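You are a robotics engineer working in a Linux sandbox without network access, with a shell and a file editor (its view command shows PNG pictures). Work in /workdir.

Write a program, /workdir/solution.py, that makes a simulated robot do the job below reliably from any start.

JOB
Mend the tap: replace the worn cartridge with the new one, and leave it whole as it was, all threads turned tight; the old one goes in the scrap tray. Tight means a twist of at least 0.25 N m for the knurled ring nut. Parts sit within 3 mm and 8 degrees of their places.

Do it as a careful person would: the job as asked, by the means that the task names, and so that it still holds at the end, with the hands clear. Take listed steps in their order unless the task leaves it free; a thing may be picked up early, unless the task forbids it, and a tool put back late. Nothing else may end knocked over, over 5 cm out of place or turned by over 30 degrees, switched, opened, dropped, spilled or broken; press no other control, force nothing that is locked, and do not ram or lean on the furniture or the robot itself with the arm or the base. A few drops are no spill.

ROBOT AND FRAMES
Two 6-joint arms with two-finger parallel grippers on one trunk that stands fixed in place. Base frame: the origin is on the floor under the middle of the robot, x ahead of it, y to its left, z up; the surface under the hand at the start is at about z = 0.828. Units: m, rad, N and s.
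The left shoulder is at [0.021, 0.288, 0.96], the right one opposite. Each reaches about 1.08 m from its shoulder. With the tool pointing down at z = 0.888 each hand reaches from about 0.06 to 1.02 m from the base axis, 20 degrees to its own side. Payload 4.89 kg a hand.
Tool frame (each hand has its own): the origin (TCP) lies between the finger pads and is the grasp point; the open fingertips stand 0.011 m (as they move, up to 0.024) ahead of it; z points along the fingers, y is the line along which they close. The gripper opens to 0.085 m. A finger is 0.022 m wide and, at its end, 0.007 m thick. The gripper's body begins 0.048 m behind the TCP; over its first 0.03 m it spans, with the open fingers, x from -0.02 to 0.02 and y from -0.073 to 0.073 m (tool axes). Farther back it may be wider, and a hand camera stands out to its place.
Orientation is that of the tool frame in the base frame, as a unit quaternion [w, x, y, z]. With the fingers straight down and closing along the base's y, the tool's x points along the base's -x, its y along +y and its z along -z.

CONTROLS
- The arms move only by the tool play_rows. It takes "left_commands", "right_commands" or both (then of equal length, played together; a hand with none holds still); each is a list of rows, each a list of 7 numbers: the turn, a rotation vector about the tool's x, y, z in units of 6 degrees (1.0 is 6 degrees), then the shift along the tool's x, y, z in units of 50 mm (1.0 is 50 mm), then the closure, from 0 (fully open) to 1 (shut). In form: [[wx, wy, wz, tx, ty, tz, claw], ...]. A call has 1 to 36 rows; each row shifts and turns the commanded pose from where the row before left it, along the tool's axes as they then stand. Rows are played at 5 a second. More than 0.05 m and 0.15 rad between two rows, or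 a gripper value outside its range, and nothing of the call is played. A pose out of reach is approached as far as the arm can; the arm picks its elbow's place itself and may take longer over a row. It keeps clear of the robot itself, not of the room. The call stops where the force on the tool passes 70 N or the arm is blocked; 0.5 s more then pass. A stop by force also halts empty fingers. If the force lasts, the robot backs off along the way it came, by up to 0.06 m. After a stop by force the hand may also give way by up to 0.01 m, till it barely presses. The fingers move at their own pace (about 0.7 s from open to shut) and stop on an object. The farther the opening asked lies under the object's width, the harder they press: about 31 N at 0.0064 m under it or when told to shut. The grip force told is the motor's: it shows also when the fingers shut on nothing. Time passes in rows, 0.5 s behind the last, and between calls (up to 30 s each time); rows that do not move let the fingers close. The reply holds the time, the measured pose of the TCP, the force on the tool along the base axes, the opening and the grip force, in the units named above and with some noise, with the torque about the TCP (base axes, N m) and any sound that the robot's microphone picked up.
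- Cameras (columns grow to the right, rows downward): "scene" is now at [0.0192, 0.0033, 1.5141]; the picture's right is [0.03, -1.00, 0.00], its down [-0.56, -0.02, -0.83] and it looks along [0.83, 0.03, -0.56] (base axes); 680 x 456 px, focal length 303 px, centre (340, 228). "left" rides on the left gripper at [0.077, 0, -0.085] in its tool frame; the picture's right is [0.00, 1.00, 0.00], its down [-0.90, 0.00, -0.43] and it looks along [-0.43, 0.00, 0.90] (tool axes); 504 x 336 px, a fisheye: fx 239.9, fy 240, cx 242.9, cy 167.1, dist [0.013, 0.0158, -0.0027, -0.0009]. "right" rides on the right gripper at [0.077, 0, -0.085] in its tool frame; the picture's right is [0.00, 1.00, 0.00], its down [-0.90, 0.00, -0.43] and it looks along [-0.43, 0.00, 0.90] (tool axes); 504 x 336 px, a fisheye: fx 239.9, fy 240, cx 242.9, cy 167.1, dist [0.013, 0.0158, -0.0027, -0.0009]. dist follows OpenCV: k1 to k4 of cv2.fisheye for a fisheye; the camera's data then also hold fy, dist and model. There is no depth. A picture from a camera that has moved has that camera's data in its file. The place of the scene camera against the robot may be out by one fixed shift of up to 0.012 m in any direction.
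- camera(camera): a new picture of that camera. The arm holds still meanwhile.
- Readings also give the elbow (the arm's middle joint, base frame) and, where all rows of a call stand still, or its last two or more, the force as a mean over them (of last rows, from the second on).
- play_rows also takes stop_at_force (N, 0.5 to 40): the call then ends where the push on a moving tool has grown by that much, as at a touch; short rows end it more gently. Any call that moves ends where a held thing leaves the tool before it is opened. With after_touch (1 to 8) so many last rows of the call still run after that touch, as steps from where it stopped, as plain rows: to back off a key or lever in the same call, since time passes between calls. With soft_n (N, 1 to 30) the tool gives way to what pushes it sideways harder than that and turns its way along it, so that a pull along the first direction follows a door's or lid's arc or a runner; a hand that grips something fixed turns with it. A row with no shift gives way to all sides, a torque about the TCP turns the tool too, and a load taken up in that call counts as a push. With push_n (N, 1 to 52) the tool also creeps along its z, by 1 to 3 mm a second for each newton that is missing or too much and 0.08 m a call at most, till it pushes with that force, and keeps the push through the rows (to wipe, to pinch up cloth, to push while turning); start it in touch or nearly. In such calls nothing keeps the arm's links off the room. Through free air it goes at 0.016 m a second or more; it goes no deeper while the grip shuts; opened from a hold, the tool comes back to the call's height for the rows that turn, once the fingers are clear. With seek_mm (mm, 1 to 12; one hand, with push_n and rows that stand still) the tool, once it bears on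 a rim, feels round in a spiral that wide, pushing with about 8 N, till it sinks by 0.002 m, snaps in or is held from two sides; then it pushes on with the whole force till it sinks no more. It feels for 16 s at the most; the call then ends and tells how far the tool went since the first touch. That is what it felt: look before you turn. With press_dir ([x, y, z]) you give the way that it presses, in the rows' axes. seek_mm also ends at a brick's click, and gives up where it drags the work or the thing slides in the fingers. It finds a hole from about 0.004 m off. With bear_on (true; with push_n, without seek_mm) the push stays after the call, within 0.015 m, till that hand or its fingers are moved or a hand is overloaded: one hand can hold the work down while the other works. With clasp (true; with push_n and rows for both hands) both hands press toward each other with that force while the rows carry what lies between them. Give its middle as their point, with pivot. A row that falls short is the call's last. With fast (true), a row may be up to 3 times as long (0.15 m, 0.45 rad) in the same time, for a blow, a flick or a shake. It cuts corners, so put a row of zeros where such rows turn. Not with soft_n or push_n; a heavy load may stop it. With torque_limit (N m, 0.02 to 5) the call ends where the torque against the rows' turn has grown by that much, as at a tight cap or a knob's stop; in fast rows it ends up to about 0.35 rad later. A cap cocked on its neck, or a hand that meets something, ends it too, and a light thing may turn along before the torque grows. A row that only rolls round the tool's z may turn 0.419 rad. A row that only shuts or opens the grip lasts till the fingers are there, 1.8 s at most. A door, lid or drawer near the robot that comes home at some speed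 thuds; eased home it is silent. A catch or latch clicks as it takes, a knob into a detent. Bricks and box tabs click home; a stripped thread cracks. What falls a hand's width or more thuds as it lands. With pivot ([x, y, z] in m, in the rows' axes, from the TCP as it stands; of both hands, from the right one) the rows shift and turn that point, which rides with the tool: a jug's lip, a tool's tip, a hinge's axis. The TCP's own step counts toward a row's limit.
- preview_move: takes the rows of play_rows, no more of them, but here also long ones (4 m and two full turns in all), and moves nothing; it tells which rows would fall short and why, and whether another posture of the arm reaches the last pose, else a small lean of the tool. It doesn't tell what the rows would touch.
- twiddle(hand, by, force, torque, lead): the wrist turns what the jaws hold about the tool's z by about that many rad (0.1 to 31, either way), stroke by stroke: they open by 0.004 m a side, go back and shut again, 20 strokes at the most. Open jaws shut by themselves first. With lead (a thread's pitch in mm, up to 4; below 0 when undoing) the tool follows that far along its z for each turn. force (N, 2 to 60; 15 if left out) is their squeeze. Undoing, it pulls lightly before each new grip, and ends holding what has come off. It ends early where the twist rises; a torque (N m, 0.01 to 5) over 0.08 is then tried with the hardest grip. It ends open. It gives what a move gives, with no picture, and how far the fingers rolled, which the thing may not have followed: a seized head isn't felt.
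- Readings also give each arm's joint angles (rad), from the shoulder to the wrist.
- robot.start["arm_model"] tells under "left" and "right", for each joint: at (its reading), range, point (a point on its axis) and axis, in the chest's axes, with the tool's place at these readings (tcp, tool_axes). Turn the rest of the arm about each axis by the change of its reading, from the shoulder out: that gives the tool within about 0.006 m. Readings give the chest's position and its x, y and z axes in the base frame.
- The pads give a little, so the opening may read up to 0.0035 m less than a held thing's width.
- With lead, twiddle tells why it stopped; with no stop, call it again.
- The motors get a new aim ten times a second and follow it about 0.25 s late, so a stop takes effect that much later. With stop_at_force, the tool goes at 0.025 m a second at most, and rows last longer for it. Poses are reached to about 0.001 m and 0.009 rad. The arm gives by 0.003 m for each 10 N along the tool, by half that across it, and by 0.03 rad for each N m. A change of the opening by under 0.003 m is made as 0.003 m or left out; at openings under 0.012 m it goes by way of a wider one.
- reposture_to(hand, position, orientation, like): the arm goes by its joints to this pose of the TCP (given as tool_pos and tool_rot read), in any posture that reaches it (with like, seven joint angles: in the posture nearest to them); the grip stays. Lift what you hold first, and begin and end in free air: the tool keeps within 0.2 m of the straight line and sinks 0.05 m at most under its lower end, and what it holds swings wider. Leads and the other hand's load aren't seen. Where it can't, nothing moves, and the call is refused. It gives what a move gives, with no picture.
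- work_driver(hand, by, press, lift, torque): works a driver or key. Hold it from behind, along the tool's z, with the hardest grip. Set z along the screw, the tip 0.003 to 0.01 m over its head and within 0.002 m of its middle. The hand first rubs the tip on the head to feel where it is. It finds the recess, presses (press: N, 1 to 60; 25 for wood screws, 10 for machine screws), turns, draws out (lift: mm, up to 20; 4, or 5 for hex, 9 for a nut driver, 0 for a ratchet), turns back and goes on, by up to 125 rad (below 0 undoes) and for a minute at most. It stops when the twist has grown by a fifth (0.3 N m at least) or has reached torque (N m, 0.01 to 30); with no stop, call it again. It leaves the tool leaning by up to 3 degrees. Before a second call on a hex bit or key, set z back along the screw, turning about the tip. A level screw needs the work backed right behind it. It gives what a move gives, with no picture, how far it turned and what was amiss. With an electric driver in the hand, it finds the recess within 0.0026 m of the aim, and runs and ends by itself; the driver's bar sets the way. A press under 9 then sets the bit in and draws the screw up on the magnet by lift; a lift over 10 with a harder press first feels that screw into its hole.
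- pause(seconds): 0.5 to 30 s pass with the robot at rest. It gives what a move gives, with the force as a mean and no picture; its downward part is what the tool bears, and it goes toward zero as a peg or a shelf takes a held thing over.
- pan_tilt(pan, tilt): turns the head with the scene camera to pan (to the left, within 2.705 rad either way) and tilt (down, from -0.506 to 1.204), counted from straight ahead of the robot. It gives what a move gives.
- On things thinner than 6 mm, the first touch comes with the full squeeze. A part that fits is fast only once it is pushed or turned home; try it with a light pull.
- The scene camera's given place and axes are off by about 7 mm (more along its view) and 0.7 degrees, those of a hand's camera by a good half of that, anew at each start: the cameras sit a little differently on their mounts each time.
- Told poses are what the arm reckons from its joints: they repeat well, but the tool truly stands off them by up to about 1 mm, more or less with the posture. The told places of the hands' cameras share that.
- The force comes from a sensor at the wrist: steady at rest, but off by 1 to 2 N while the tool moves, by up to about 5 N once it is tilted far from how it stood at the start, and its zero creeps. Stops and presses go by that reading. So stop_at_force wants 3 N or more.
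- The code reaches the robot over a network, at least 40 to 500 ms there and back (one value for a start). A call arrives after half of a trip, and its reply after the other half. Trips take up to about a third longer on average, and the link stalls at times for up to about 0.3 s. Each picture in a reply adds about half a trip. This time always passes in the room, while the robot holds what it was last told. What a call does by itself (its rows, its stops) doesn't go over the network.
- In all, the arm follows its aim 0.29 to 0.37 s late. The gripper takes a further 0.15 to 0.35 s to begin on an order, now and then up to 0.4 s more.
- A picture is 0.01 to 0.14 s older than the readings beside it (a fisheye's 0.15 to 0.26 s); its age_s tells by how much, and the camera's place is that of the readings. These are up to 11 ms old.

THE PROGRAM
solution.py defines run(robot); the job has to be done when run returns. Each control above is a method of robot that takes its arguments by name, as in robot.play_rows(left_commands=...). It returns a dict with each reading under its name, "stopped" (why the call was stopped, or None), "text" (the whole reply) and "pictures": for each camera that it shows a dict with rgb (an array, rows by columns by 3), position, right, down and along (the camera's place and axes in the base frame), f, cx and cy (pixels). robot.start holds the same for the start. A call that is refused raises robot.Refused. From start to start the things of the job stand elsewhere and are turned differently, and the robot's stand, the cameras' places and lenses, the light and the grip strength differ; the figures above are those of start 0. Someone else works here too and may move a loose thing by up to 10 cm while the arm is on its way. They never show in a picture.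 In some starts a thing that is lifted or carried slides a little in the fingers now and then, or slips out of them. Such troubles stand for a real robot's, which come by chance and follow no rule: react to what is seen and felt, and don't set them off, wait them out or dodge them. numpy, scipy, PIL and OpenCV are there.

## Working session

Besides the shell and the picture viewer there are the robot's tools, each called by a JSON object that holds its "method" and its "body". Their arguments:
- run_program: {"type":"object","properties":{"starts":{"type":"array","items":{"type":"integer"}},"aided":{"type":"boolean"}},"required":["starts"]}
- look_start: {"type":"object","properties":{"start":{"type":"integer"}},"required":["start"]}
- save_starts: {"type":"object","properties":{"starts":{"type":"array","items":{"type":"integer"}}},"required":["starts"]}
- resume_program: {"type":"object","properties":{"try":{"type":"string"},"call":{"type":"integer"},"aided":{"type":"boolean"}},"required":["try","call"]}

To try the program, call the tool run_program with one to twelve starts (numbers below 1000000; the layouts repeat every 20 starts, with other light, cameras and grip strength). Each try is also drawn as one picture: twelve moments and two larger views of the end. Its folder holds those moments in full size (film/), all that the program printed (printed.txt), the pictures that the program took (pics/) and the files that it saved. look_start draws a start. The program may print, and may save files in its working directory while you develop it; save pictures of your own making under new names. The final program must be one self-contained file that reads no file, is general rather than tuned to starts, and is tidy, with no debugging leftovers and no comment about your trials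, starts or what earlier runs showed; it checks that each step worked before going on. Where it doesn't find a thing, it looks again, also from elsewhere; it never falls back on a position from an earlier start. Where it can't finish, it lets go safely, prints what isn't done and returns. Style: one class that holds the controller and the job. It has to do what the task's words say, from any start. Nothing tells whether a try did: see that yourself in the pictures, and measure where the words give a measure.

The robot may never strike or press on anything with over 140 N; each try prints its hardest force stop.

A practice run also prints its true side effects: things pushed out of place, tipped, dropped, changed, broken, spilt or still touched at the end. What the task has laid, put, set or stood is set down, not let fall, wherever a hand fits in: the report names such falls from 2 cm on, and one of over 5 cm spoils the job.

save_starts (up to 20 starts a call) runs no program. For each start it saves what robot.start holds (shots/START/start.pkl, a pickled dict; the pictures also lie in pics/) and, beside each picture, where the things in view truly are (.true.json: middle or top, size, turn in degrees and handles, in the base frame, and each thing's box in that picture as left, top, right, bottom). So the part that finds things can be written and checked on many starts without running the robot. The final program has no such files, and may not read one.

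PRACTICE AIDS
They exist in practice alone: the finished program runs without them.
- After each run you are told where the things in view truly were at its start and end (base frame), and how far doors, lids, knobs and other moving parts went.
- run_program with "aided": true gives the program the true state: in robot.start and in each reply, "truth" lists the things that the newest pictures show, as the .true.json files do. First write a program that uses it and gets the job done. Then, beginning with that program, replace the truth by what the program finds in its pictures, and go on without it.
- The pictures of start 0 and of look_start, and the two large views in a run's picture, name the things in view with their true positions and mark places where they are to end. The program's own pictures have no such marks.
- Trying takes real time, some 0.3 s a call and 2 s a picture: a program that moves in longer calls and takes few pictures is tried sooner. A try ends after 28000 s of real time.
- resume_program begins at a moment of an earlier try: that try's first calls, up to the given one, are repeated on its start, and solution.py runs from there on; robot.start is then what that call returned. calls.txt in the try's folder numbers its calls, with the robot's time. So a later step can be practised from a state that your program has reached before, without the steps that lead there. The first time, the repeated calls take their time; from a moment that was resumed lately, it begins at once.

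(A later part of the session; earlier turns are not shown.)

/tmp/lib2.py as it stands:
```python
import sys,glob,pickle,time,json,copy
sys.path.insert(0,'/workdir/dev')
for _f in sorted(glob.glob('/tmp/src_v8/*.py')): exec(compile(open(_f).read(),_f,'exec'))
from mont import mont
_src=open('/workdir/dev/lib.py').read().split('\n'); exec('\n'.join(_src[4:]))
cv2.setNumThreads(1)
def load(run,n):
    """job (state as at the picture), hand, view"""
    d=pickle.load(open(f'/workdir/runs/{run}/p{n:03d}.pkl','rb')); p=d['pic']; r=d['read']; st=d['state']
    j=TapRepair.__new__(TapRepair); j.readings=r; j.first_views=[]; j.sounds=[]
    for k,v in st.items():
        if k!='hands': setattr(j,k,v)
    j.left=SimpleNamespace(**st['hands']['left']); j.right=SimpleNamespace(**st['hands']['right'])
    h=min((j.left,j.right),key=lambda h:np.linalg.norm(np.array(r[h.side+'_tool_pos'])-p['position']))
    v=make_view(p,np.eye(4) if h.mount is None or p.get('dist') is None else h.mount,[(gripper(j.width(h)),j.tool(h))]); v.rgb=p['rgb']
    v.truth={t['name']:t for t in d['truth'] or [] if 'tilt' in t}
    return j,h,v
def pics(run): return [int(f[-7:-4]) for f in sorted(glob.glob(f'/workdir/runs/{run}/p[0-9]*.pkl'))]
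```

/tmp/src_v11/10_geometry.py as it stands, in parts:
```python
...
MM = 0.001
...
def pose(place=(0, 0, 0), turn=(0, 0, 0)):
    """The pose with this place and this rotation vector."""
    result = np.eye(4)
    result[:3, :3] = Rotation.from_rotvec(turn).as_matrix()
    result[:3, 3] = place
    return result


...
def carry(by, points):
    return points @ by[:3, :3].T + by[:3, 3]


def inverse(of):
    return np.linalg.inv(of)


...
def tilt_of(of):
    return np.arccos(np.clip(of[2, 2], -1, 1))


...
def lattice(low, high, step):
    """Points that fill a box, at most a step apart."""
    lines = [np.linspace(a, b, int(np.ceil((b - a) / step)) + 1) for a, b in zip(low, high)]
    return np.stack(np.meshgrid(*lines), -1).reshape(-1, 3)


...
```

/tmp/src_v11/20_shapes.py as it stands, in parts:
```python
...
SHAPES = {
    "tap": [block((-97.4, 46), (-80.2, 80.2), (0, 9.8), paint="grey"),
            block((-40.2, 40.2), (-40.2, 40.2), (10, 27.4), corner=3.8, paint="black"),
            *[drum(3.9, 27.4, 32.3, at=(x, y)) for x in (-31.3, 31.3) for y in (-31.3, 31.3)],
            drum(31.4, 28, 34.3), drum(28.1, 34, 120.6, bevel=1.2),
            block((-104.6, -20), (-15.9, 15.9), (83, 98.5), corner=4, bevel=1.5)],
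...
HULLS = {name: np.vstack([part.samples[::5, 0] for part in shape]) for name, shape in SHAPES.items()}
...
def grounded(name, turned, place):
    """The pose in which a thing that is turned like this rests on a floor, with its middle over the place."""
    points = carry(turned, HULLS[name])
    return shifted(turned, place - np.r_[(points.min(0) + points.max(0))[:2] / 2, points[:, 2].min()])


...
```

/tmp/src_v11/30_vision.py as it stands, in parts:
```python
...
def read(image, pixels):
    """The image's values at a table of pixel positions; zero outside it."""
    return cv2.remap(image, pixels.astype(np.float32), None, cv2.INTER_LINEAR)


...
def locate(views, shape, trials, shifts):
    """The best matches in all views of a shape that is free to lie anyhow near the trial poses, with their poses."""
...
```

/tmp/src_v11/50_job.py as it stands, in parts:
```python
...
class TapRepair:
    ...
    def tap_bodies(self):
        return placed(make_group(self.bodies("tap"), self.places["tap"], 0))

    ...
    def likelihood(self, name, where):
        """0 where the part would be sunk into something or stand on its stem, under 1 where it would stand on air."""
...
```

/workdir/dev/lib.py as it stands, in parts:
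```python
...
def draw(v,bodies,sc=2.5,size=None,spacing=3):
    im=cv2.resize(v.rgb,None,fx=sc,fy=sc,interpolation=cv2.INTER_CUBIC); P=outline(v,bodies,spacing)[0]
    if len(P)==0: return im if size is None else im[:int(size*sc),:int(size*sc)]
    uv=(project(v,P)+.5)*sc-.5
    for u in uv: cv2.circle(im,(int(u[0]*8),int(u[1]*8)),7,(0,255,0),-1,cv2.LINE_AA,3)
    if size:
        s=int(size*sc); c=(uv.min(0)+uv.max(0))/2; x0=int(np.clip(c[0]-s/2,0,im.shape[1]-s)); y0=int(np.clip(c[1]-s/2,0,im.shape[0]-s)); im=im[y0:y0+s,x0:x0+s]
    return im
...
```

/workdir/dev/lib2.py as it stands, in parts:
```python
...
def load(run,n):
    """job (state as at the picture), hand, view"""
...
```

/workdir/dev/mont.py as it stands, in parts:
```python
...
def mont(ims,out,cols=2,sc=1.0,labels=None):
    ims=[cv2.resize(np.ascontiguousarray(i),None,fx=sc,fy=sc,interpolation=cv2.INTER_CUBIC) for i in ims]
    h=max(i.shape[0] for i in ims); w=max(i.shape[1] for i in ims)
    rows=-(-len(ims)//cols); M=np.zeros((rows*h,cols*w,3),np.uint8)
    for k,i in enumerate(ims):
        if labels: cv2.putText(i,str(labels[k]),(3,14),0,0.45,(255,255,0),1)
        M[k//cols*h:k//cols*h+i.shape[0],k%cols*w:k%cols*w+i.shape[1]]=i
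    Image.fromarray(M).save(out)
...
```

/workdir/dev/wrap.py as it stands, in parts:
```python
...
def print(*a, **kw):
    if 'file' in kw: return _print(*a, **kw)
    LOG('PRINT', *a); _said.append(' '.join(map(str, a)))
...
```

```bash
cd /workdir && sed -n 578,612p src/50_job.py; echo ......; sed -n 900,1000p src/50_job.py; echo; cat dev/i1.py dev/lib2.py dev/mkres.py dev/wrap.py; cat mk.sh
```

```text
            tools = [where @ tool_down((part.grip + rise) * UP, heading + turn)
                     for rise in (0, 0.005) for turn in turns]
        if part.keyed:
            tools = [tool for tool in tools if self.joints(hand, self.seat(name) @ inverse(where) @ tool) is not None]
        tool = self.choose(hand, tools, part.width + SPARE, None if name in self.stack else self.obstacles(name), 0.004)
        return require(tool, f"the {name} cannot be gripped where it stands")

    def lying_grip(self, hand, name):
        """How to grip a part that lies: the tool's pose, the part's pose in it, and the opening.

        Tight grips and those tried before come last. Where it can be had, the grip is one from which the part can go
        on to the other hand or the scrap tray.
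        """
        where, plans, obstacles, fallback = self.places[name], [], self.obstacles(name), None
        rounds = ([upright((0, 0, 0), turn + 0.9 * self.setbacks)[:3, 0] for turn in ANY_TURN] if tilt_of(where) > 2.2
                  else [unit(np.cross(where[:3, 2], UP))])
        rounds = [unit(closing - where[:3, 2] * (closing @ where[:3, 2])) for closing in rounds]
        for rank, (point, width, across) in enumerate(PARTS[name].pinches):
            closings = rounds if across is None else [where[:3, :3] @ across]
            for closing, side, lean, aside, depth in product(closings, (1, -1), np.arange(-3, 4) * 0.26,
                                                             (0, -0.006, 0.006), (0.008, 0.004)):
                tool = (tool_across(carry(where, np.array(point)), side * closing) @ pose(turn=(0, lean, 0))
                        @ pose((0, 0, depth - finger_reach(width))))
                if tool[2, 2] < -0.7:
                    aim = tool @ pose((0, aside, 0))
                    tight = 1 - min(self.room(carry(aim, hand_points(width + SPARE)), obstacles, 0.006) / 0.006, 1)
                    tried = sum(distance(aim, old) < 0.01 and abs(aim[:3, 1] @ old[:3, 1]) > 0.95 for old in self.tried)
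                    awkward = 0.5 * rank + 100 * abs(aside) - 300 * depth + np.arccos(-tool[2, 2] * 0.999)
                    plans.append((awkward + 8 * tight + 3 * tried, aim, inverse(tool) @ where, width))
        for _, tool, grip, width in sorted(plans, key=first):
            if self.choose(hand, [tool], width + SPARE, obstacles) is not None:
                fallback = fallback or (tool, grip, width)
                if (self.berth(hand, name, grip, width, where) if name == "worn cartridge"
                        else self.meeting(name, grip, width)) is not None:
                    return tool, grip, width
......
        self.note_fitted("nut")
        middle, self.engaged = self.wrist_middle(hand), 0
        for _ in range(7):
            tool = self.regrip_nut(hand, middle + STROKE / 2)
            wrist = self.readings[hand.side + "_joint angles"][6]
            stopped = self.move(hand, spun(tool, -STROKE), push_n=3, torque_limit=0.15)
            self.engaged += abs(self.readings[hand.side + "_joint angles"][6] - wrist)
            if stopped and self.engaged > (THREAD_TURNS - 0.6) * TURN:
                break
        else:
            raise RuntimeError("the nut does not run down its thread")
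        self.set_opening(hand, PARTS["nut"].width + SPARE)
        zero, twists = self.twist(hand), [0, 0]
        self.regrip_nut(hand, middle + STROKE / 2)
        while np.mean(twists[-3:]) < TIGHT:
            if len(twists) > 80:
                raise RuntimeError("the nut does not get tight")
            self.move(hand, spun(self.tool(hand), -0.035))
            twists.append(self.twist(hand) - zero)
        self.confirm(hand, "nut")
        print(f"The ring nut is tight at {np.mean(twists[-3:]):.2f} N m.")


def run(robot):
    TapRepair(robot).run()

exec(open('/workdir/dev/lib2.py').read())
import re
_TN={'lever':'tap lever','dome':'cover dome','nut':'knurled ring nut','new cartridge':'new cartridge','worn cartridge':'worn cartridge'}
_OFF={'lever':(-.0325,.0175),'dome':(0,.0155),'nut':(0,.008),'new cartridge':(-.0015,.036),'worn cartridge':(-.0015,.036)}
pat=sys.argv[1]
for run in sys.argv[2:]:
    run=run.replace('runs/',''); P=pics(run); prev=0
    for l in open(f'/workdir/runs/{run}/log.txt'):
        m=re.match(r'\s*(\d+) t.*= inspect (left|right) (.*) at \[(.*?)\] q(-?[\d.]+)',l)
        if not m: continue
        n=int(m[1]); name=m[3]; point=np.array(m[4].split(),float)*MM
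        ns=[p for p in P if max(prev,n-14)<p<=n][-3:]; prev=n
        if not re.search(pat,name): continue
        L=[load(run,k) for k in ns]; L=[x for x in L if x[0].width(x[1])>.08 and x[1].side==m[2] and x[0].tool(x[1])[2,2]>-.97]
        if len(L)<2: continue
        j,h,_=L[-1]; vs=[x[2] for x in L]; truth=vs[-1].truth.get(_TN[name]); q=list(vs)
        j.travel=j.set_opening=j.move=j.raised=lambda *a,**k:None; j.choose=lambda *a:(1 if q else None); j.look=lambda h:q.pop(0)
        t=time.time(); s,w=j.inspect(h,name,point)
        c=carry(w,np.array([_OFF[name][0],0,_OFF[name][1]])); e=np.linalg.norm(c-truth['centre'])/MM if truth else -1
        print(run,n,name,'tap' if point[2]>.92 else '   ','old',m[5],'new %.2f'%s,'TRUE ' if 0<=e<8 else 'false','e%.0f tilt %.0f/%s'%(e,np.degrees(tilt_of(w)),truth and truth['tilt']),len(vs),'%.0fs'%(time.time()-t),flush=True)
import sys,glob,pickle,time,json,copy
sys.path.insert(0,'/workdir/dev')
for _f in sorted(glob.glob('/workdir/src/*.py')): exec(compile(open(_f).read(),_f,'exec'))
from mont import mont
_src=open('/workdir/dev/lib.py').read().split('\n'); exec('\n'.join(_src[4:]))
cv2.setNumThreads(1)
def load(run,n):
    """job (state as at the picture), hand, view"""
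    d=pickle.load(open(f'/workdir/runs/{run}/p{n:03d}.pkl','rb')); p=d['pic']; r=d['read']; st=d['state']
    j=TapRepair.__new__(TapRepair); j.readings=r; j.first_views=[]; j.sounds=[]; j.tried=[]
    for k,v in st.items():
        if k!='hands': setattr(j,k,v)
    j.left=SimpleNamespace(**st['hands']['left']); j.right=SimpleNamespace(**st['hands']['right'])
    h=min((j.left,j.right),key=lambda h:np.linalg.norm(np.array(r[h.side+'_tool_pos'])-p['position']))
    v=make_view(p,np.eye(4) if h.mount is None or p.get('dist') is None else h.mount,[(gripper(j.width(h)),j.tool(h))]); v.rgb=p['rgb']
    v.truth={t['name']:t for t in d['truth'] or [] if 'tilt' in t}
    return j,h,v
def pics(run): return [int(f[-7:-4]) for f in sorted(glob.glob(f'/workdir/runs/{run}/p[0-9]*.pkl'))]
"""mkres.py RUN PKL 'python body'  -> dev/res.py"""
import pickle,sys,numpy as np
st=pickle.load(open(f'runs/{sys.argv[1]}/p{int(sys.argv[2]):03d}.pkl','rb'))['state']
def conv(x):
    if isinstance(x,np.ndarray): return 'np.array(%r)'%x.tolist()
    if isinstance(x,dict): return '{'+', '.join('%r: %s'%(k,conv(v)) for k,v in x.items())+'}'
    return repr(x)
open('dev/res.py','w').write('''

# ==== dev: resume
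_ST = %s
_init = TapRepair.__init__
def _init2(self, robot):
    robot.start = dict(robot.start, arm_model={k: v['model'] for k, v in _ST['hands'].items()})
    _init(self, robot)
TapRepair.__init__ = _init2
def MAIN(job):
    for k, v in _ST.items():
        if k != 'hands': setattr(job, k, v)
    for h in (job.left, job.right): vars(h).update(_ST['hands'][h.side])
    %s
    job.withdraw(job.right); job.withdraw(job.left); print('DONE')
''' % (conv(st), sys.argv[3]))


# ==== dev wrapper (never in the final file)
import json, pickle, time as _time, traceback, functools
cv2.setNumThreads(1)
np.set_printoptions(precision=1, suppress=True, linewidth=200)
_log = open('log.txt', 'w'); _tr = open('truth.jsonl', 'w')
_S = SimpleNamespace(job=None, known={}, t=0, n=0, depth=0, pic=0)
_TN={'tap':'spare mixer tap','lever':'tap lever','dome':'cover dome','nut':'knurled ring nut','new cartridge':'new cartridge','worn cartridge':'worn cartridge','parts tray':'tap parts tray','scrap tray':'scrap tray'}
_OFF={'tap':(-.031,.0675),'lever':(-.0325,.0175),'dome':(0,.0155),'nut':(0,.008),'new cartridge':(-.0015,.036),'worn cartridge':(-.0015,.036),'parts tray':(0,.0065),'scrap tray':(0,.015)}
def LOG(*a): print('%3d t%3.0f' % (_S.n, _S.t), ' ' * _S.depth, *a, file=_log, flush=True)
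def _err(name, where):
    t = _S.known.get(_TN[name])
    if not t: return ''
    c = carry(where, np.array([_OFF[name][0], 0, _OFF[name][1]]))
    return 'err %s yaw %.1f tilt %.1f/%d' % ((c - t['centre']) / MM, np.degrees(wrap(yaw_of(where) - np.radians(t['yaw'] + 90))), np.degrees(np.arccos(np.clip(where[2, 2], -1, 1))), t['tilt'])
class _Proxy:
    def __init__(s, r): s.r = r; s.start = r.start; s.Refused = r.Refused; s.note(r.start)
    def note(s, o):
        _S.t = o.get('time_s', _S.t)
        th = {t['name']: t for t in o.get('truth') or [] if 'tilt' in t}; _S.known.update(th)
        print(json.dumps(dict(n=_S.n, t=o.get('time_s'), L=o.get('left_tool_pos'), Lq=o.get('left_tool_rot'), Lw=o.get('left_gripper_width'), R=o.get('right_tool_pos'), Rq=o.get('right_tool_rot'), Rw=o.get('right_gripper_width'), heard=o.get('heard'), stopped=o.get('stopped'), things={n: t['centre'] + [t['yaw'], t['tilt']] for n, t in th.items()})), file=_tr, flush=True)
    def __getattr__(s, name):
        def call(**kw):
            o = getattr(s.r, name)(**kw); _S.n += 1; s.note(o)
            if name == 'camera':
                j = _S.job; _S.pic += 1
                pickle.dump(dict(pic=o['pictures'][kw['camera']], truth=list(_S.known.values()), read={k: v for k, v in j.readings.items() if k != 'pictures'}, state=_state(j)), open('p%03d.pkl' % _S.n, 'wb'))
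            elif name == 'play_rows':
                h = 'left' if 'left_commands' in kw else 'right'; opt = {k: v for k, v in kw.items() if 'commands' not in k}
                rows = np.array(kw[h + '_commands'])
                if opt or o['stopped'] or o.get('heard') or np.any(rows[:, :6]):
                    LOG('.', h[0], len(rows), *['%s=%s' % (k[:6], v) for k, v in opt.items()], 'at', np.array(o[h + '_tool_pos']) / MM, 'F', np.array(o[h + '_contact_force']), 'Tz', o[h + '_ft_torque'][2], 'w%.1f' % (o[h + '_gripper_width'] / MM), (o['stopped'] or '').split('): ')[-1][:34], o.get('heard') or '')
            return o
        return call
def _state(j):
    return dict(places=dict(j.places), stack=list(j.stack), strayed=set(j.strayed), engaged=j.engaged, setbacks=j.setbacks, hands={h.side: {k: v for k, v in vars(h).items() if k != 'views'} for h in (j.left, j.right)})
def _trace(name, after=None):
    f = getattr(TapRepair, name)
    def g(self, *a, **kw):
        args = [x if isinstance(x, str) else x.side for x in a if isinstance(x, str) or hasattr(x, 'side')]
        if not after: LOG('>', name, *args)
        _S.depth += 1; t = _time.process_time()
        try: r = f(self, *a, **kw)
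        except RuntimeError as e:
            if not hasattr(e, 'told'): e.told = 1; LOG('!!', e)
            raise
        finally: _S.depth -= 1
        if after: LOG('=', name, *args, after(self, r, *a), 'cpu%.0f' % (_time.process_time() - t))
        return r
    setattr(TapRepair, name, g)
_search = search
def search(*a, **kw):
    r = _search(*a, **kw); _S.q = r[0]; return r
for _n in ('survey', 'find', 'scan', 'pick_up', 'put_down', 'unscrew', 'offer', 'scrap', 'check_scrap', 'screw_on', 'press_on', 'lying_grip', 'stand_up', 'note_slip'):
    if hasattr(TapRepair, _n): _trace(_n)
_trace('measure', lambda s, r, v, n, *a: '%s q%.2f %s' % (r, _S.q, _err(n, s.places[n])))
_trace('spot', lambda s, r, v, n, *a: '%s q%.2f %s' % (r, _S.q, (s.places[n][:3, 3] / MM, _err(n, s.places[n])) if r else ''))
_mg = TapRepair.measure_grip
def _mg2(s, h, v):
    _S.prior = _err(h.holds, s.tool(h) @ h.grip); _mg(s, h, v)
TapRepair.measure_grip = _mg2
_trace('measure_grip', lambda s, r, h, v: '%s q%.2f grip %s %s %s PRIOR %s' % (h.holds, match(v, [(SHAPES[h.holds], s.tool(h) @ h.grip)])[0], h.grip[:3, 3] / MM, np.degrees(h.grip[:2, 2]), _err(h.holds, s.tool(h) @ h.grip), _S.prior[4:]))
_trace('calibrate', lambda s, r, h, t: '%s %s %s' % (h.mount[:3, 3] / MM, rotation_vector(h.mount) / MM, _err('tap', s.places['tap'])))
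_trace('twist', lambda s, r, h: '%.2f nut yaw %s' % (r, _S.known.get(_TN['nut'], {}).get('yaw')))
_trace('gap', lambda s, r, h: '%.1f' % (r / MM))
_trace('inspect', lambda s, r, h, n, w: 'at %s q%.2f %s' % (w / MM, r[0], _err(n, r[1]) if r[1] is not None else ''))
_match = match
def match(*a, **kw):
    r = _match(*a, **kw); _S.m = r[0]; return r
_fit = fit
def fit(views, groups, *a, **kw):
    _fit(views, groups, *a, **kw); _S.g = groups[0]
_trace('confirm', lambda s, r, h, n: 'q%.2f dz %.1f %s' % (_S.m, (_S.g.pose[2, 3] - s.seat(n)[2, 3]) / MM, _err(n, _S.g.pose)))
_print = print
_said = []
def print(*a, **kw):
    if 'file' in kw: return _print(*a, **kw)
    LOG('PRINT', *a); _said.append(' '.join(map(str, a)))
def run(robot):
    _S.job = TapRepair(_Proxy(robot))
    try: MAIN(_S.job)
    except Exception:
        LOG(traceback.format_exc()); _print(traceback.format_exc()[-900:])
    _print('t', _S.t, 'calls', _S.n, 'cpu %.0f' % _time.process_time(), 'troubles', sum('Trouble' in s for s in _said), _said[-1][:100] if _said else '')
def MAIN(job): job.run()
#!/bin/bash
# mk.sh final | mk.sh [extra dev files]
cd /workdir
if [ "$1" = final ]; then cat src/*.py > solution.py; else cat src/*.py dev/wrap.py "$@" > solution.py; fi
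python -m py_compile solution.py && wc -l solution.py
```

```bash
cd /workdir && ls runs/044_start201 | head -50; ls runs/044_start201/pics | head -30; head -60 runs/044_start201/printed.txt | cut -c1-260
```

```text
calls.txt
film
film.png
log.txt
p001.pkl
p006.pkl
p009.pkl
p012.pkl
p015.pkl
p018.pkl
p021.pkl
p024.pkl
p027.pkl
p032.pkl
p035.pkl
p038.pkl
p041.pkl
p044.pkl
p047.pkl
p050.pkl
p053.pkl
p056.pkl
p060.pkl
p074.pkl
p078.pkl
p082.pkl
p087.pkl
p092.pkl
p098.pkl
p103.pkl
p108.pkl
p113.pkl
p118.pkl
p123.pkl
p128.pkl
p133.pkl
p138.pkl
p143.pkl
p148.pkl
p153.pkl
p158.pkl
p163.pkl
p168.pkl
p173.pkl
p179.pkl
p184.pkl
p189.pkl
p193.pkl
p198.pkl
p203.pkl
000_left.json
000_left.png
000_right.json
000_right.png
000_scene.json
000_scene.png
001_scene.json
001_scene.png
008_right.json
008_right.png
012_right.json
012_right.png
016_right.json
016_right.png
019_right.json
019_right.png
023_right.json
023_right.png
027_right.json
027_right.png
031_right.json
031_right.png
034_right.json
034_right.png
041_left.json
041_left.png
044_left.json
044_left.png
048_left.json
048_left.png
t 1898.5 calls 625 cpu 921 troubles 6 Not done: take off the lever; take off the dome; take off the ring nut; put the worn cartridge in th
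```

```bash
cd /workdir && grep -n "" runs/044_start201/log.txt | sed -n 60,130p | cut -c1-200; cat dev/lib.py; cat dev/mont.py
```

```text
60: 92 t164    = inspect left lever at [753.9 -39.  848. ] q0.23 err [  28.6 -134.5  -89.9] yaw -116.9 tilt 129.9/83 cpu29
61: 94 t195     . l 3 at [ 727.5  -52.5 1051.9] F [-0.7  1.4 -0.8] Tz -0.07 w84.7  
62: 95 t199     . l 12 at [ 766.2  -42.7 1052.1] F [-0.5 -0.2 -0.4] Tz 0.04 w84.7  
63: 96 t202     . l 2 stop_a=6 at [766.2 -42.6 981.5] F [-0.5  0.6 -0.2] Tz 0.03 w84.7  
64: 99 t205     . l 2 at [ 766.2  -42.4 1051.8] F [-0.4  0.2 -0.3] Tz 0.0 w84.7  
65:100 t208     . l 12 at [ 760.   -93.7 1052.3] F [-0.3  1.3  0.2] Tz -0.05 w85.1  
66:101 t213     . l 3 stop_a=6 at [759.8 -93.1 943.6] F [-0.2  1.2 -0.7] Tz -0.03 w84.7  
67:103 t214    = inspect left lever at [785.9 -79.  848. ] q0.23 err [   2.5 -199.2 -118.7] yaw 173.5 tilt 97.0/83 cpu31
68:105 t247    . l 3 at [ 760.2  -93.6 1050.8] F [-0.2  1.6 -0.7] Tz -0.06 w84.7  
69:106 t249    . l 5 at [ 760.6   69.6 1138.9] F [-0.4 -0.2 -0.4] Tz 0.0 w84.7  
70:110 t253     . l 8 at [ 663.2   69.5 1050.9] F [-1.2  0.1  0.1] Tz 0.08 w84.7  
71:111 t257     . l 2 stop_a=6 at [662.5  69.6 982.4] F [-0.5  0.   0.2] Tz 0.04 w84.7  
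72:114 t259     . l 2 at [ 661.7   70.5 1051.8] F [ 0.3  0.5 -0.6] Tz -0.02 w84.7  
73:115 t262     . l 12 at [ 655.9   18.1 1052.4] F [-0.2  2.2  0.2] Tz -0.07 w84.7  
74:116 t268     . l 3 stop_a=6 at [656.4  19.2 943.9] F [0.  1.2 0.3] Tz -0.02 w84.7  
75:119 t270     . l 3 at [ 656.5   19.2 1051.6] F [-0.8  1.9 -0.4] Tz -0.07 w84.7  
76:120 t273     . l 12 at [ 702.1   -3.7 1051.8] F [-0.3  1.2  0.1] Tz 0.01 w84.7  
77:121 t277     . l 2 stop_a=6 at [701.2  -3.  981.9] F [0.1 1.  0.3] Tz 0.04 w84.7  
78:123 t278    = inspect left lever at [681.9  33.  848. ] q0.21 err [-17.4 -20.5 -79.5] yaw 48.0 tilt 51.9/83 cpu37
79:125 t310    . l 2 at [ 701.    -2.7 1051.7] F [-0.4  1.2 -0.1] Tz 0.02 w84.7  
80:126 t318    . l 34 at [ 761.2   68.8 1067.7] F [0.1 0.3 0. ] Tz 0.02 w84.7  
81:130 t323     . l 8 at [ 779.7   10.5 1051.7] F [0.8 0.  0.1] Tz -0.01 w84.7  
82:131 t326     . l 2 stop_a=6 at [779.4  10.6 982.1] F [-0.1  0.   0.2] Tz 0.02 w84.7  
83:134 t329     . l 2 at [ 778.8   10.3 1051.6] F [-0.4  0.6  0.1] Tz 0.02 w84.7  
84:135 t333     . l 15 at [ 752.3  -45.5 1053.1] F [-0.4  1.3 -0.7] Tz -0.04 w84.7  
85:136 t338     . l 3 stop_a=6 at [752.4 -44.9 943. ] F [0.1 1.2 0.2] Tz -0.02 w84.7  
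86:138 t339    = inspect left lever at [777.9 -31.  848. ] q0.28 err [ 23.7 -70.8 -95.8] yaw -89.6 tilt 94.4/83 cpu26
87:140 t367    . l 3 at [ 751.6  -45.1 1051.8] F [-0.3  1.7 -0.5] Tz -0.07 w84.7  
88:141 t370    . l 12 at [ 760.4   69.9 1067.9] F [ 0.   0.2 -0.2] Tz 0.03 w84.7  
89:145 t374     . l 5 at [ 707.4   76.4 1052. ] F [ 0.2 -0.4  0.1] Tz -0.02 w84.7  
90:146 t376     . l 1 stop_a=6 at [ 707.9   76.  1038.8] F [-0.1 -1.   0.6] Tz 0.01 w84.7  
91:149 t378     . l 1 at [ 707.8   76.  1052.1] F [-0.1  0.3 -1. ] Tz 0.01 w84.7  
92:150 t382     . l 15 at [ 670.    -3.1 1051.4] F [ 0.   1.4 -1.1] Tz -0.02 w84.7  
93:151 t385     . l 2 stop_a=6 at [669.8  -3.4 982.1] F [ 0.1  1.5 -0.4] Tz -0.02 w84.7  
94:154 t388     . l 2 at [ 669.8   -3.4 1051.9] F [-0.7  1.4 -1.3] Tz -0.06 w84.7  
95:155 t391     . l 12 at [ 711.8   -3.2 1051.6] F [-0.4  0.9 -0.2] Tz 0.01 w84.7  
96:156 t396     . l 3 stop_a=6 at [720.4  -8.1 944.2] F [-0.2  1.2 -0.7] Tz 0.03 w84.7  
97:158 t397    = inspect left lever at [705.9  17.  848. ] q0.19 err [ -5.4 -12.  -82.6] yaw 17.0 tilt 42.9/83 cpu37
98:160 t430    . l 3 at [ 712.4   -3.5 1051.8] F [-0.3  1.1 -0.6] Tz 0.01 w85.1  
99:161 t434    . l 15 at [ 760.5   70.2 1067.6] F [-1.   0.7 -1.6] Tz -0.05 w84.7  
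100:165 t439     . l 12 at [ 723.    91.6 1051.7] F [ 0.2 -0.3 -0.1] Tz 0.01 w84.7  
101:166 t440     . l 1 stop_a=6 at [ 724.    92.6 1039.4] F [0.1 0.  0.2] Tz 0.03 w84.7  
102:169 t443     . l 1 at [ 723.9   92.8 1051.7] F [-0.3  0.2 -0.3] Tz 0.0 w84.7  
103:170 t447     . l 16 at [ 684.9   12.7 1051.8] F [ 0.   1.5 -0.9] Tz -0.04 w84.7  
104:171 t450     . l 2 stop_a=6 at [685.5  13.2 982. ] F [ 0.5  1.1 -0.3] Tz -0.03 w84.7  
105:173 t451    = inspect left lever at [721.9  33.  848. ] q0.27 err [-34.4 -28.3 -72.7] yaw 41.3 tilt 142.1/83 cpu24
106:175 t478     . l 2 at [ 685.7   13.3 1051.8] F [-0.6  1.2 -1.1] Tz -0.05 w84.7  
107:176 t482     . l 16 at [ 771.2  108.7 1051.9] F [-0.1 -0.7 -0.5] Tz 0.01 w84.7  
108:177 t483     . l 1 stop_a=6 at [ 771.7  107.7 1039.5] F [-0.2 -0.2  0.1] Tz 0.03 w84.7  
109:180 t486     . l 1 at [ 771.7  107.8 1052. ] F [ 0.  -0.3  0.2] Tz 0.02 w84.7  
110:181 t490     . l 16 at [ 717.8   20.4 1052.4] F [ 0.1  1.8 -1. ] Tz -0.05 w84.7  
111:182 t491     . l 1 stop_a=6 at [ 718.5   20.8 1039.2] F [-0.5  1.5 -0.6] Tz -0.04 w84.7  
112:184 t492    = inspect left lever at [769.9  49.  848. ] q0.23 err [  5.5 -10.5 -84. ] yaw 173.3 tilt 158.0/83 cpu18
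113:186 t512    . l 1 at [ 718.3   20.6 1050.7] F [-0.6  1.3 -0.4] Tz -0.04 w84.7  
114:187 t514    . l 3 at [ 760.2   69.1 1067.4] F [0.1 0.4 0.3] Tz 0.02 w85.1  
115:191 t519    . l 12 at [ 760.3   69.2 1067.1] F [-0.5  0.6 -0.9] Tz 0.0 w84.7  
116:195 t527     . l 26 at [ 602.3  158.2 1051.9] F [-0.1 -0.4 -0.8] Tz 0.02 w84.7  
117:196 t532     . l 3 stop_a=6 at [602.7 158.7 943.9] F [0.8 0.1 0. ] Tz -0.01 w84.7  
118:199 t535     . l 3 at [ 602.8  158.8 1051.9] F [-0.2 -0.1 -0.3] Tz 0.01 w84.7  
119:200 t539     . l 16 at [ 575.8  115.8 1051.8] F [-0.9  1.2 -0.3] Tz -0.04 w84.7  
120:201 t544     . l 3 stop_a=6 at [576.1 114.4 943.7] F [-0.3  1.   0.1] Tz -0.01 w84.7  
121:204 t547     . l 3 at [ 576.1  114.4 1052. ] F [-1.   0.9 -0.7] Tz -0.03 w84.7  
122:205 t550     . l 12 at [ 615.5  102.9 1051.9] F [ 0.1  1.1 -0.8] Tz 0.04 w84.7  
123:206 t555     . l 3 stop_a=6 at [616.2 103.4 943.8] F [ 0.2  0.7 -0.5] Tz 0.06 w84.7  
124:208 t556    = inspect left lever at [601.9 129.  848. ] q0.17 err [ -92.7   94.5 -105.3] yaw -163.0 tilt 53.3/83 cpu52
125:210 t589     . l 3 at [ 616.7  103.3 1051.9] F [ 0.1  0.9 -0.9] Tz 0.02 w84.7  
126:211 t594     . l 23 at [ 670.8   92.9 1051.4] F [-0.4  1.   0. ] Tz 0.01 w84.7  
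127:212 t598     . l 2 stop_a=6 at [670.   94.2 982.2] F [-0.3  0.8 -0.4] Tz 0.02 w84.7  
128:215 t600     . l 2 at [ 670.2   94.1 1051.9] F [-0.3 -0.1 -0.9] Tz 0.02 w84.7  
129:216 t604     . l 12 at [ 653.5   36.6 1052.3] F [-0.9  1.1 -0.4] Tz -0.03 w84.7  
130:217 t607     . l 2 stop_a=6 at [654.   37.3 981.7] F [-0.5  1.1 -0.4] Tz 0.0 w84.7  
import sys,glob,pickle,time,json
sys.path.insert(0,'/workdir/dev')
for _f in sorted(glob.glob('/workdir/src/[123]*.py')): exec(compile(open(_f).read(),_f,'exec'))
from mont import mont
np.set_printoptions(precision=2,suppress=True,linewidth=200)
def q2pose(p,q):
    T=pose(p); T[:3,:3]=Rotation.from_quat([q[1],q[2],q[3],q[0]]).as_matrix(); return T
def loadv(run,name,mount=None,hand=None):
    d=pickle.load(open(f'{run}/{name}.pkl','rb')); p=d['pic']; r=d['read']
    if hand is None: hand=min(('left','right'),key=lambda h:np.linalg.norm(np.array(r[h+'_tool_pos'])-p['position']))
    T=q2pose(r[hand+'_tool_pos'],r[hand+'_tool_rot']); w=r[hand+'_gripper_width']
    v=make_view(p,np.eye(4) if mount is None else mount,[(gripper(w),T)]); v.rgb=p['rgb']; v.tool=T; v.name=name
    v.truth={t['name']:t for t in d['truth'] or [] if 'tilt' in t}; return v
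TN={'tap':'spare mixer tap','lever':'tap lever','dome':'cover dome','nut':'knurled ring nut','new cartridge':'new cartridge','worn cartridge':'worn cartridge','parts tray':'tap parts tray','scrap tray':'scrap tray'}
OFF={'tap':(-.031,.0675),'lever':(-.0325,.0175),'dome':(0,.0155),'nut':(0,.008),'new cartridge':(-.0015,.036),'worn cartridge':(-.0015,.036),'parts tray':(0,.0065),'scrap tray':(0,.015)}
def tpose(truth,n):
    t=truth[TN[n]]; return upright(t['centre'],np.radians(t['yaw']+90))@pose((-OFF[n][0],0,-OFF[n][1]))
def G(bodies,T,free): return SimpleNamespace(bodies=bodies,pose=T,freedom=np.diag(free) if np.ndim(free)==1 else free)
def B(n,z=0): return (SHAPES[n],pose((0,0,z)))
def draw(v,bodies,sc=2.5,size=None,spacing=3):
    im=cv2.resize(v.rgb,None,fx=sc,fy=sc,interpolation=cv2.INTER_CUBIC); P=outline(v,bodies,spacing)[0]
    if len(P)==0: return im if size is None else im[:int(size*sc),:int(size*sc)]
    uv=(project(v,P)+.5)*sc-.5
    for u in uv: cv2.circle(im,(int(u[0]*8),int(u[1]*8)),7,(0,255,0),-1,cv2.LINE_AA,3)
    if size:
        s=int(size*sc); c=(uv.min(0)+uv.max(0))/2; x0=int(np.clip(c[0]-s/2,0,im.shape[1]-s)); y0=int(np.clip(c[1]-s/2,0,im.shape[0]-s)); im=im[y0:y0+s,x0:x0+s]
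    return im
RUNS=sorted(glob.glob('/workdir/runs/013_*'))+['/workdir/runs/009_start0']
PLANAR=[.02,.02,.001,0,0,.2]
import sys,pickle,numpy as np,cv2
from PIL import Image
def load(f):
    if f.endswith('.pkl'): return pickle.load(open(f,'rb'))['pic']['rgb']
    return np.array(Image.open(f).convert('RGB'))
def mont(ims,out,cols=2,sc=1.0,labels=None):
    ims=[cv2.resize(np.ascontiguousarray(i),None,fx=sc,fy=sc,interpolation=cv2.INTER_CUBIC) for i in ims]
    h=max(i.shape[0] for i in ims); w=max(i.shape[1] for i in ims)
    rows=-(-len(ims)//cols); M=np.zeros((rows*h,cols*w,3),np.uint8)
    for k,i in enumerate(ims):
        if labels: cv2.putText(i,str(labels[k]),(3,14),0,0.45,(255,255,0),1)
        M[k//cols*h:k//cols*h+i.shape[0],k%cols*w:k%cols*w+i.shape[1]]=i
    Image.fromarray(M).save(out)
if __name__=='__main__':
    out,cols,sc=sys.argv[1],int(sys.argv[2]),float(sys.argv[3])
    mont([load(f) for f in sys.argv[4:]],out,cols,sc,[f.split('/')[-1] for f in sys.argv[4:]])
```

```bash
cd /workdir && sed -n 36,60p runs/044_start201/log.txt | cut -c1-200; python dev/mont.py view/a.png 2 1.5 runs/044_start201/p074.pkl runs/044_start201/p078.pkl runs/044_start201/p060.pkl runs/044_start201/p108.pkl
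```

```text
 58 t102   . l 7 at [ 764.7   68.5 1051.3] F [ 0.2  0.7 -0.6] Tz 0.05 w57.0  
 60 t103   = measure tap True q0.69 err [-1.  -0.4  0.5] yaw 0.6 tilt 0.0/0 cpu1
 61 t104   . l 1 at [ 766.3   69.  1039.3] F [-0.2  0.4 -0.1] Tz 0.0 w57.0  
 62 t107   . l 1 stop_a=8 at [ 765.8   69.  1006. ] F [0.3 0.5 0.1] Tz 0.02 w57.0  
 64 t111   . l 5 stop_a=20 at [ 765.7   68.4 1018.1] F [ 0.5  0.7 -1.4] Tz 0.01 w41.6  pop
 65 t112   . l 1 stop_a=10 at [ 765.5   69.6 1029.2] F [ 0.6  0.6 -1.3] Tz 0.0 w41.6  
 66 t114   . l 1 stop_a=10 at [ 766.4   68.5 1043.2] F [0.  0.6 1.5] Tz 0.0 w0.0 the held thing left the tool; the  
 66 t114   > note_slip left
 67 t116    !! the lever slipped out of the fingers
 67 t116  PRINT Trouble while trying to take off the lever: the lever slipped out of the fingers
 68 t118  > pick_up left lever
 68 t118   > find left lever
 70 t120     . l 1 at [ 766.2   68.7 1051.7] F [-0.1  0.5 -0.4] Tz 0.01 w84.7  
 71 t124     . l 15 at [ 738.    86.6 1094.3] F [ 0.   0.  -0.4] Tz 0.0 w84.7  
 72 t125     . l 1 stop_a=6 at [ 736.7   86.7 1093.1] F [ 0.2  0.3 -0.9] Tz -0.02 w84.7  
 75 t130     . l 15 at [ 709.9   43.3 1093.4] F [ 0.3  1.6 -1.1] Tz -0.04 w84.7  
 76 t131     . l 1 stop_a=6 at [ 709.8   43.2 1093.5] F [ 0.1  1.5 -1.2] Tz -0.04 w84.7  
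 78 t132    = inspect left lever at [735.9  57.1 998. ] q0.24 err [12.2 26.7 99.1] yaw -16.7 tilt 89.8/83 cpu7
 80 t143    . l 8 at [ 688.6  322.3 1093.1] F [0.1 0.5 0. ] Tz 0.01 w84.7  
 84 t148     . l 12 at [ 753.8    1.4 1052. ] F [0.1 0.  0.1] Tz -0.02 w84.7  
 85 t152     . l 2 stop_a=6 at [756.3   3.1 981.1] F [ 0.2 -0.5  0.2] Tz 0.01 w84.7  
 88 t154     . l 2 at [ 755.2    2.7 1052.2] F [-0.1 -0.4  0.2] Tz 0.01 w84.7  
 89 t158     . l 15 at [ 728.5  -52.8 1052.2] F [-0.3  0.9 -0.5] Tz -0.01 w84.7  
 90 t163     . l 3 stop_a=6 at [727.2 -52.5 943.9] F [-0.4  1.6 -0.1] Tz -0.03 w84.7  
 92 t164    = inspect left lever at [753.9 -39.  848. ] q0.23 err [  28.6 -134.5  -89.9] yaw -116.9 tilt 129.9/83 cpu29
```

View /workdir/view/a.png

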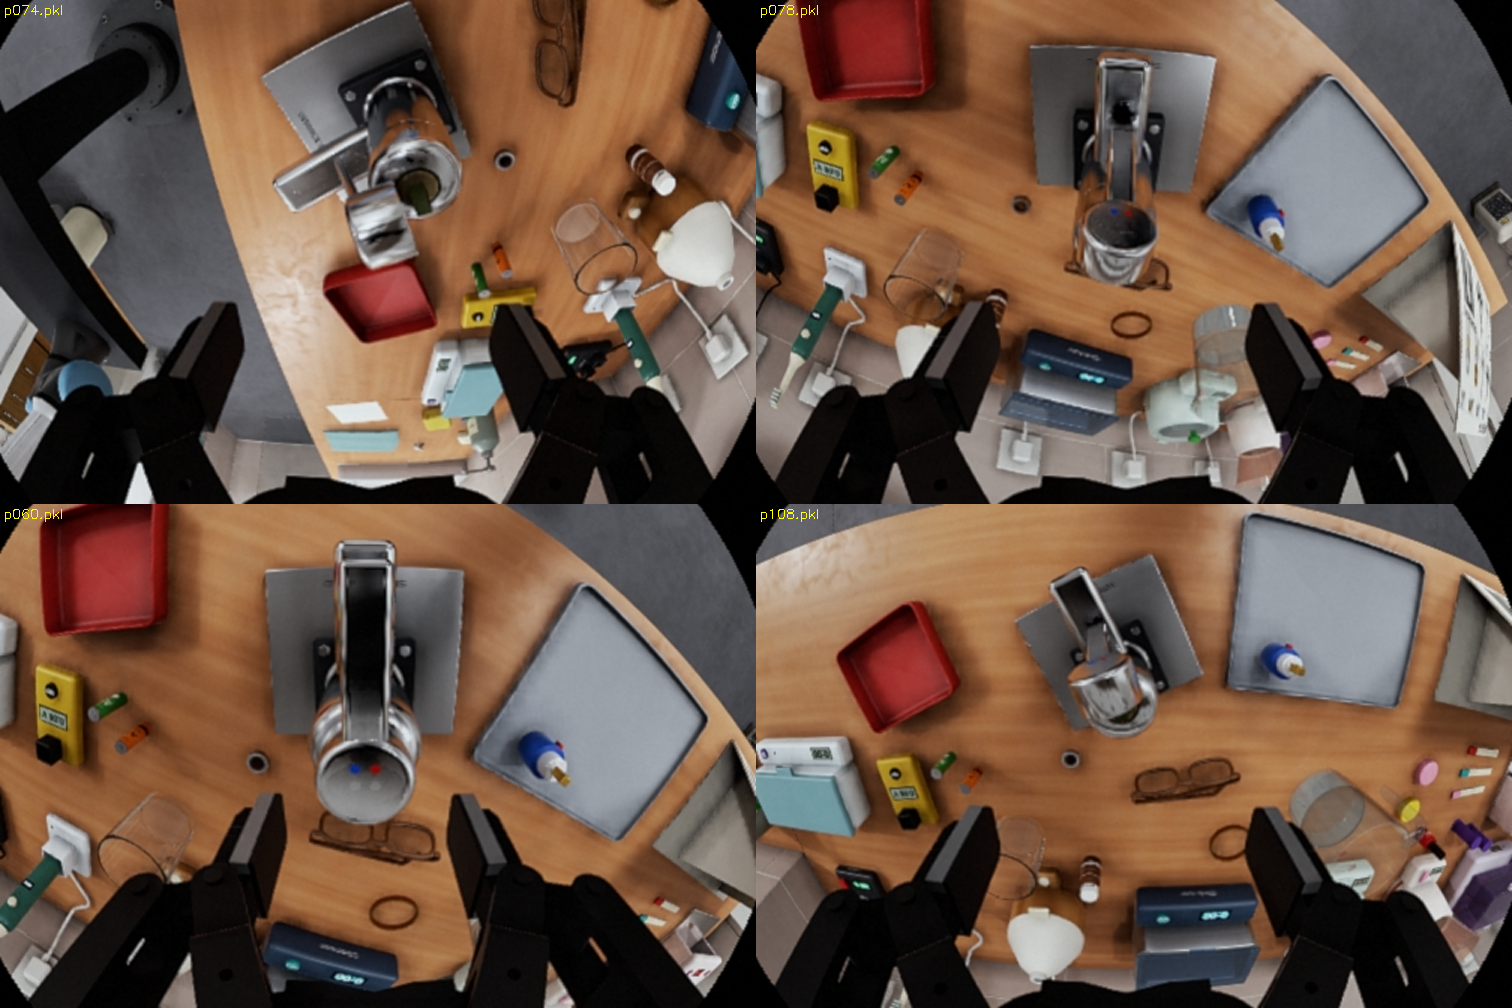

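```bash
cd /workdir && export OMP_NUM_THREADS=1 OPENBLAS_NUM_THREADS=1 && cat > dev/t9.py <<'E'
exec(open('/workdir/dev/lib2.py').read())
L=[load('044_start201',k) for k in (74,78)]
j,h,_=L[-1]; vs=[x[2] for x in L]
for v in vs: v.blockers+=j.tap_bodies()
print(vs[-1].truth['tap lever'])
tap=j.places['tap']
tr=[grounded('lever',tap@pose(turn=Rotation.from_euler('ZYX',(y,p,r)).as_rotvec()),carry(tap,np.array([-.035,0,.09]))) for y in (-.26,0,.26) for p in (-1.4,-1.05,-.7) for r in (-.4,0,.4)]
t=time.time()
res=locate(vs,SHAPES['lever'],tr,lattice((-.018,-.018,0),(.018,.018,.054),.006))
print(time.time()-t)
for s,w in sorted(res,key=first,reverse=True):
    print('%.2f'%s,(inverse(tap)@w)[:3,3]/MM,np.degrees(tilt_of(w)),carry(w,np.array([-.0325,0,.0175])),j.likelihood('lever',w),carry(inverse(tap)@w,HULLS['lever'])[:,2].min())
w=max(res,key=first)[1]; np.save('/tmp/w201.npy',w)
mont([draw(v,[(SHAPES['lever'],w)],4,160) for v in vs],'view/a.png',2)
E
python dev/t9.py
```

```text
{'name': 'tap lever', 'centre': [0.738, 0.056, 0.969], 'size': [0.042, 0.107, 0.035], 'yaw': -71.0, 'tilt': 83, 'foot_top_z': [0.914, 1.025]}
0.7268741130828857
0.64 [ -8.87  -0.65 171.46] 81.19513181737251 [0.74 0.06 0.97] 0 0.09145395094962273
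0.63 [ -8.77  -0.43 171.44] 81.15016779250402 [0.74 0.06 0.97] 0 0.0915000219755196
0.57 [ -9.79  -3.41 171.4 ] 81.00946650949697 [0.74 0.05 0.97] 0 0.09136880718275073
0.54 [ -7.85   0.12 169.9 ] 79.98449534557294 [0.74 0.06 0.97] 0 0.09085262679856318
0.51 [-11.66  -6.81 168.93] 80.68772422910162 [0.74 0.05 0.97] 0 0.08926790266085204
0.48 [-11.61  -6.77 168.4 ] 80.91010233017224 [0.74 0.05 0.97] 0 0.08850772064760595
0.31 [ 12.09  12.51 150.89] 60.14887819988879 [0.75 0.07 0.96] 0 0.09107317973911147
0.31 [-12.36  -2.8  166.27] 67.86964301654655 [0.73 0.05 0.97] 0 0.09806011708655994
0.17 [ -1.97   8.26 144.09] 45.76320675174025 [0.73 0.06 0.96] 0 0.10428398383719487
0.05 [-12.88  -8.78 154.37] 51.094630450395485 [0.72 0.04 0.97] 0 0.1091570431395909
```

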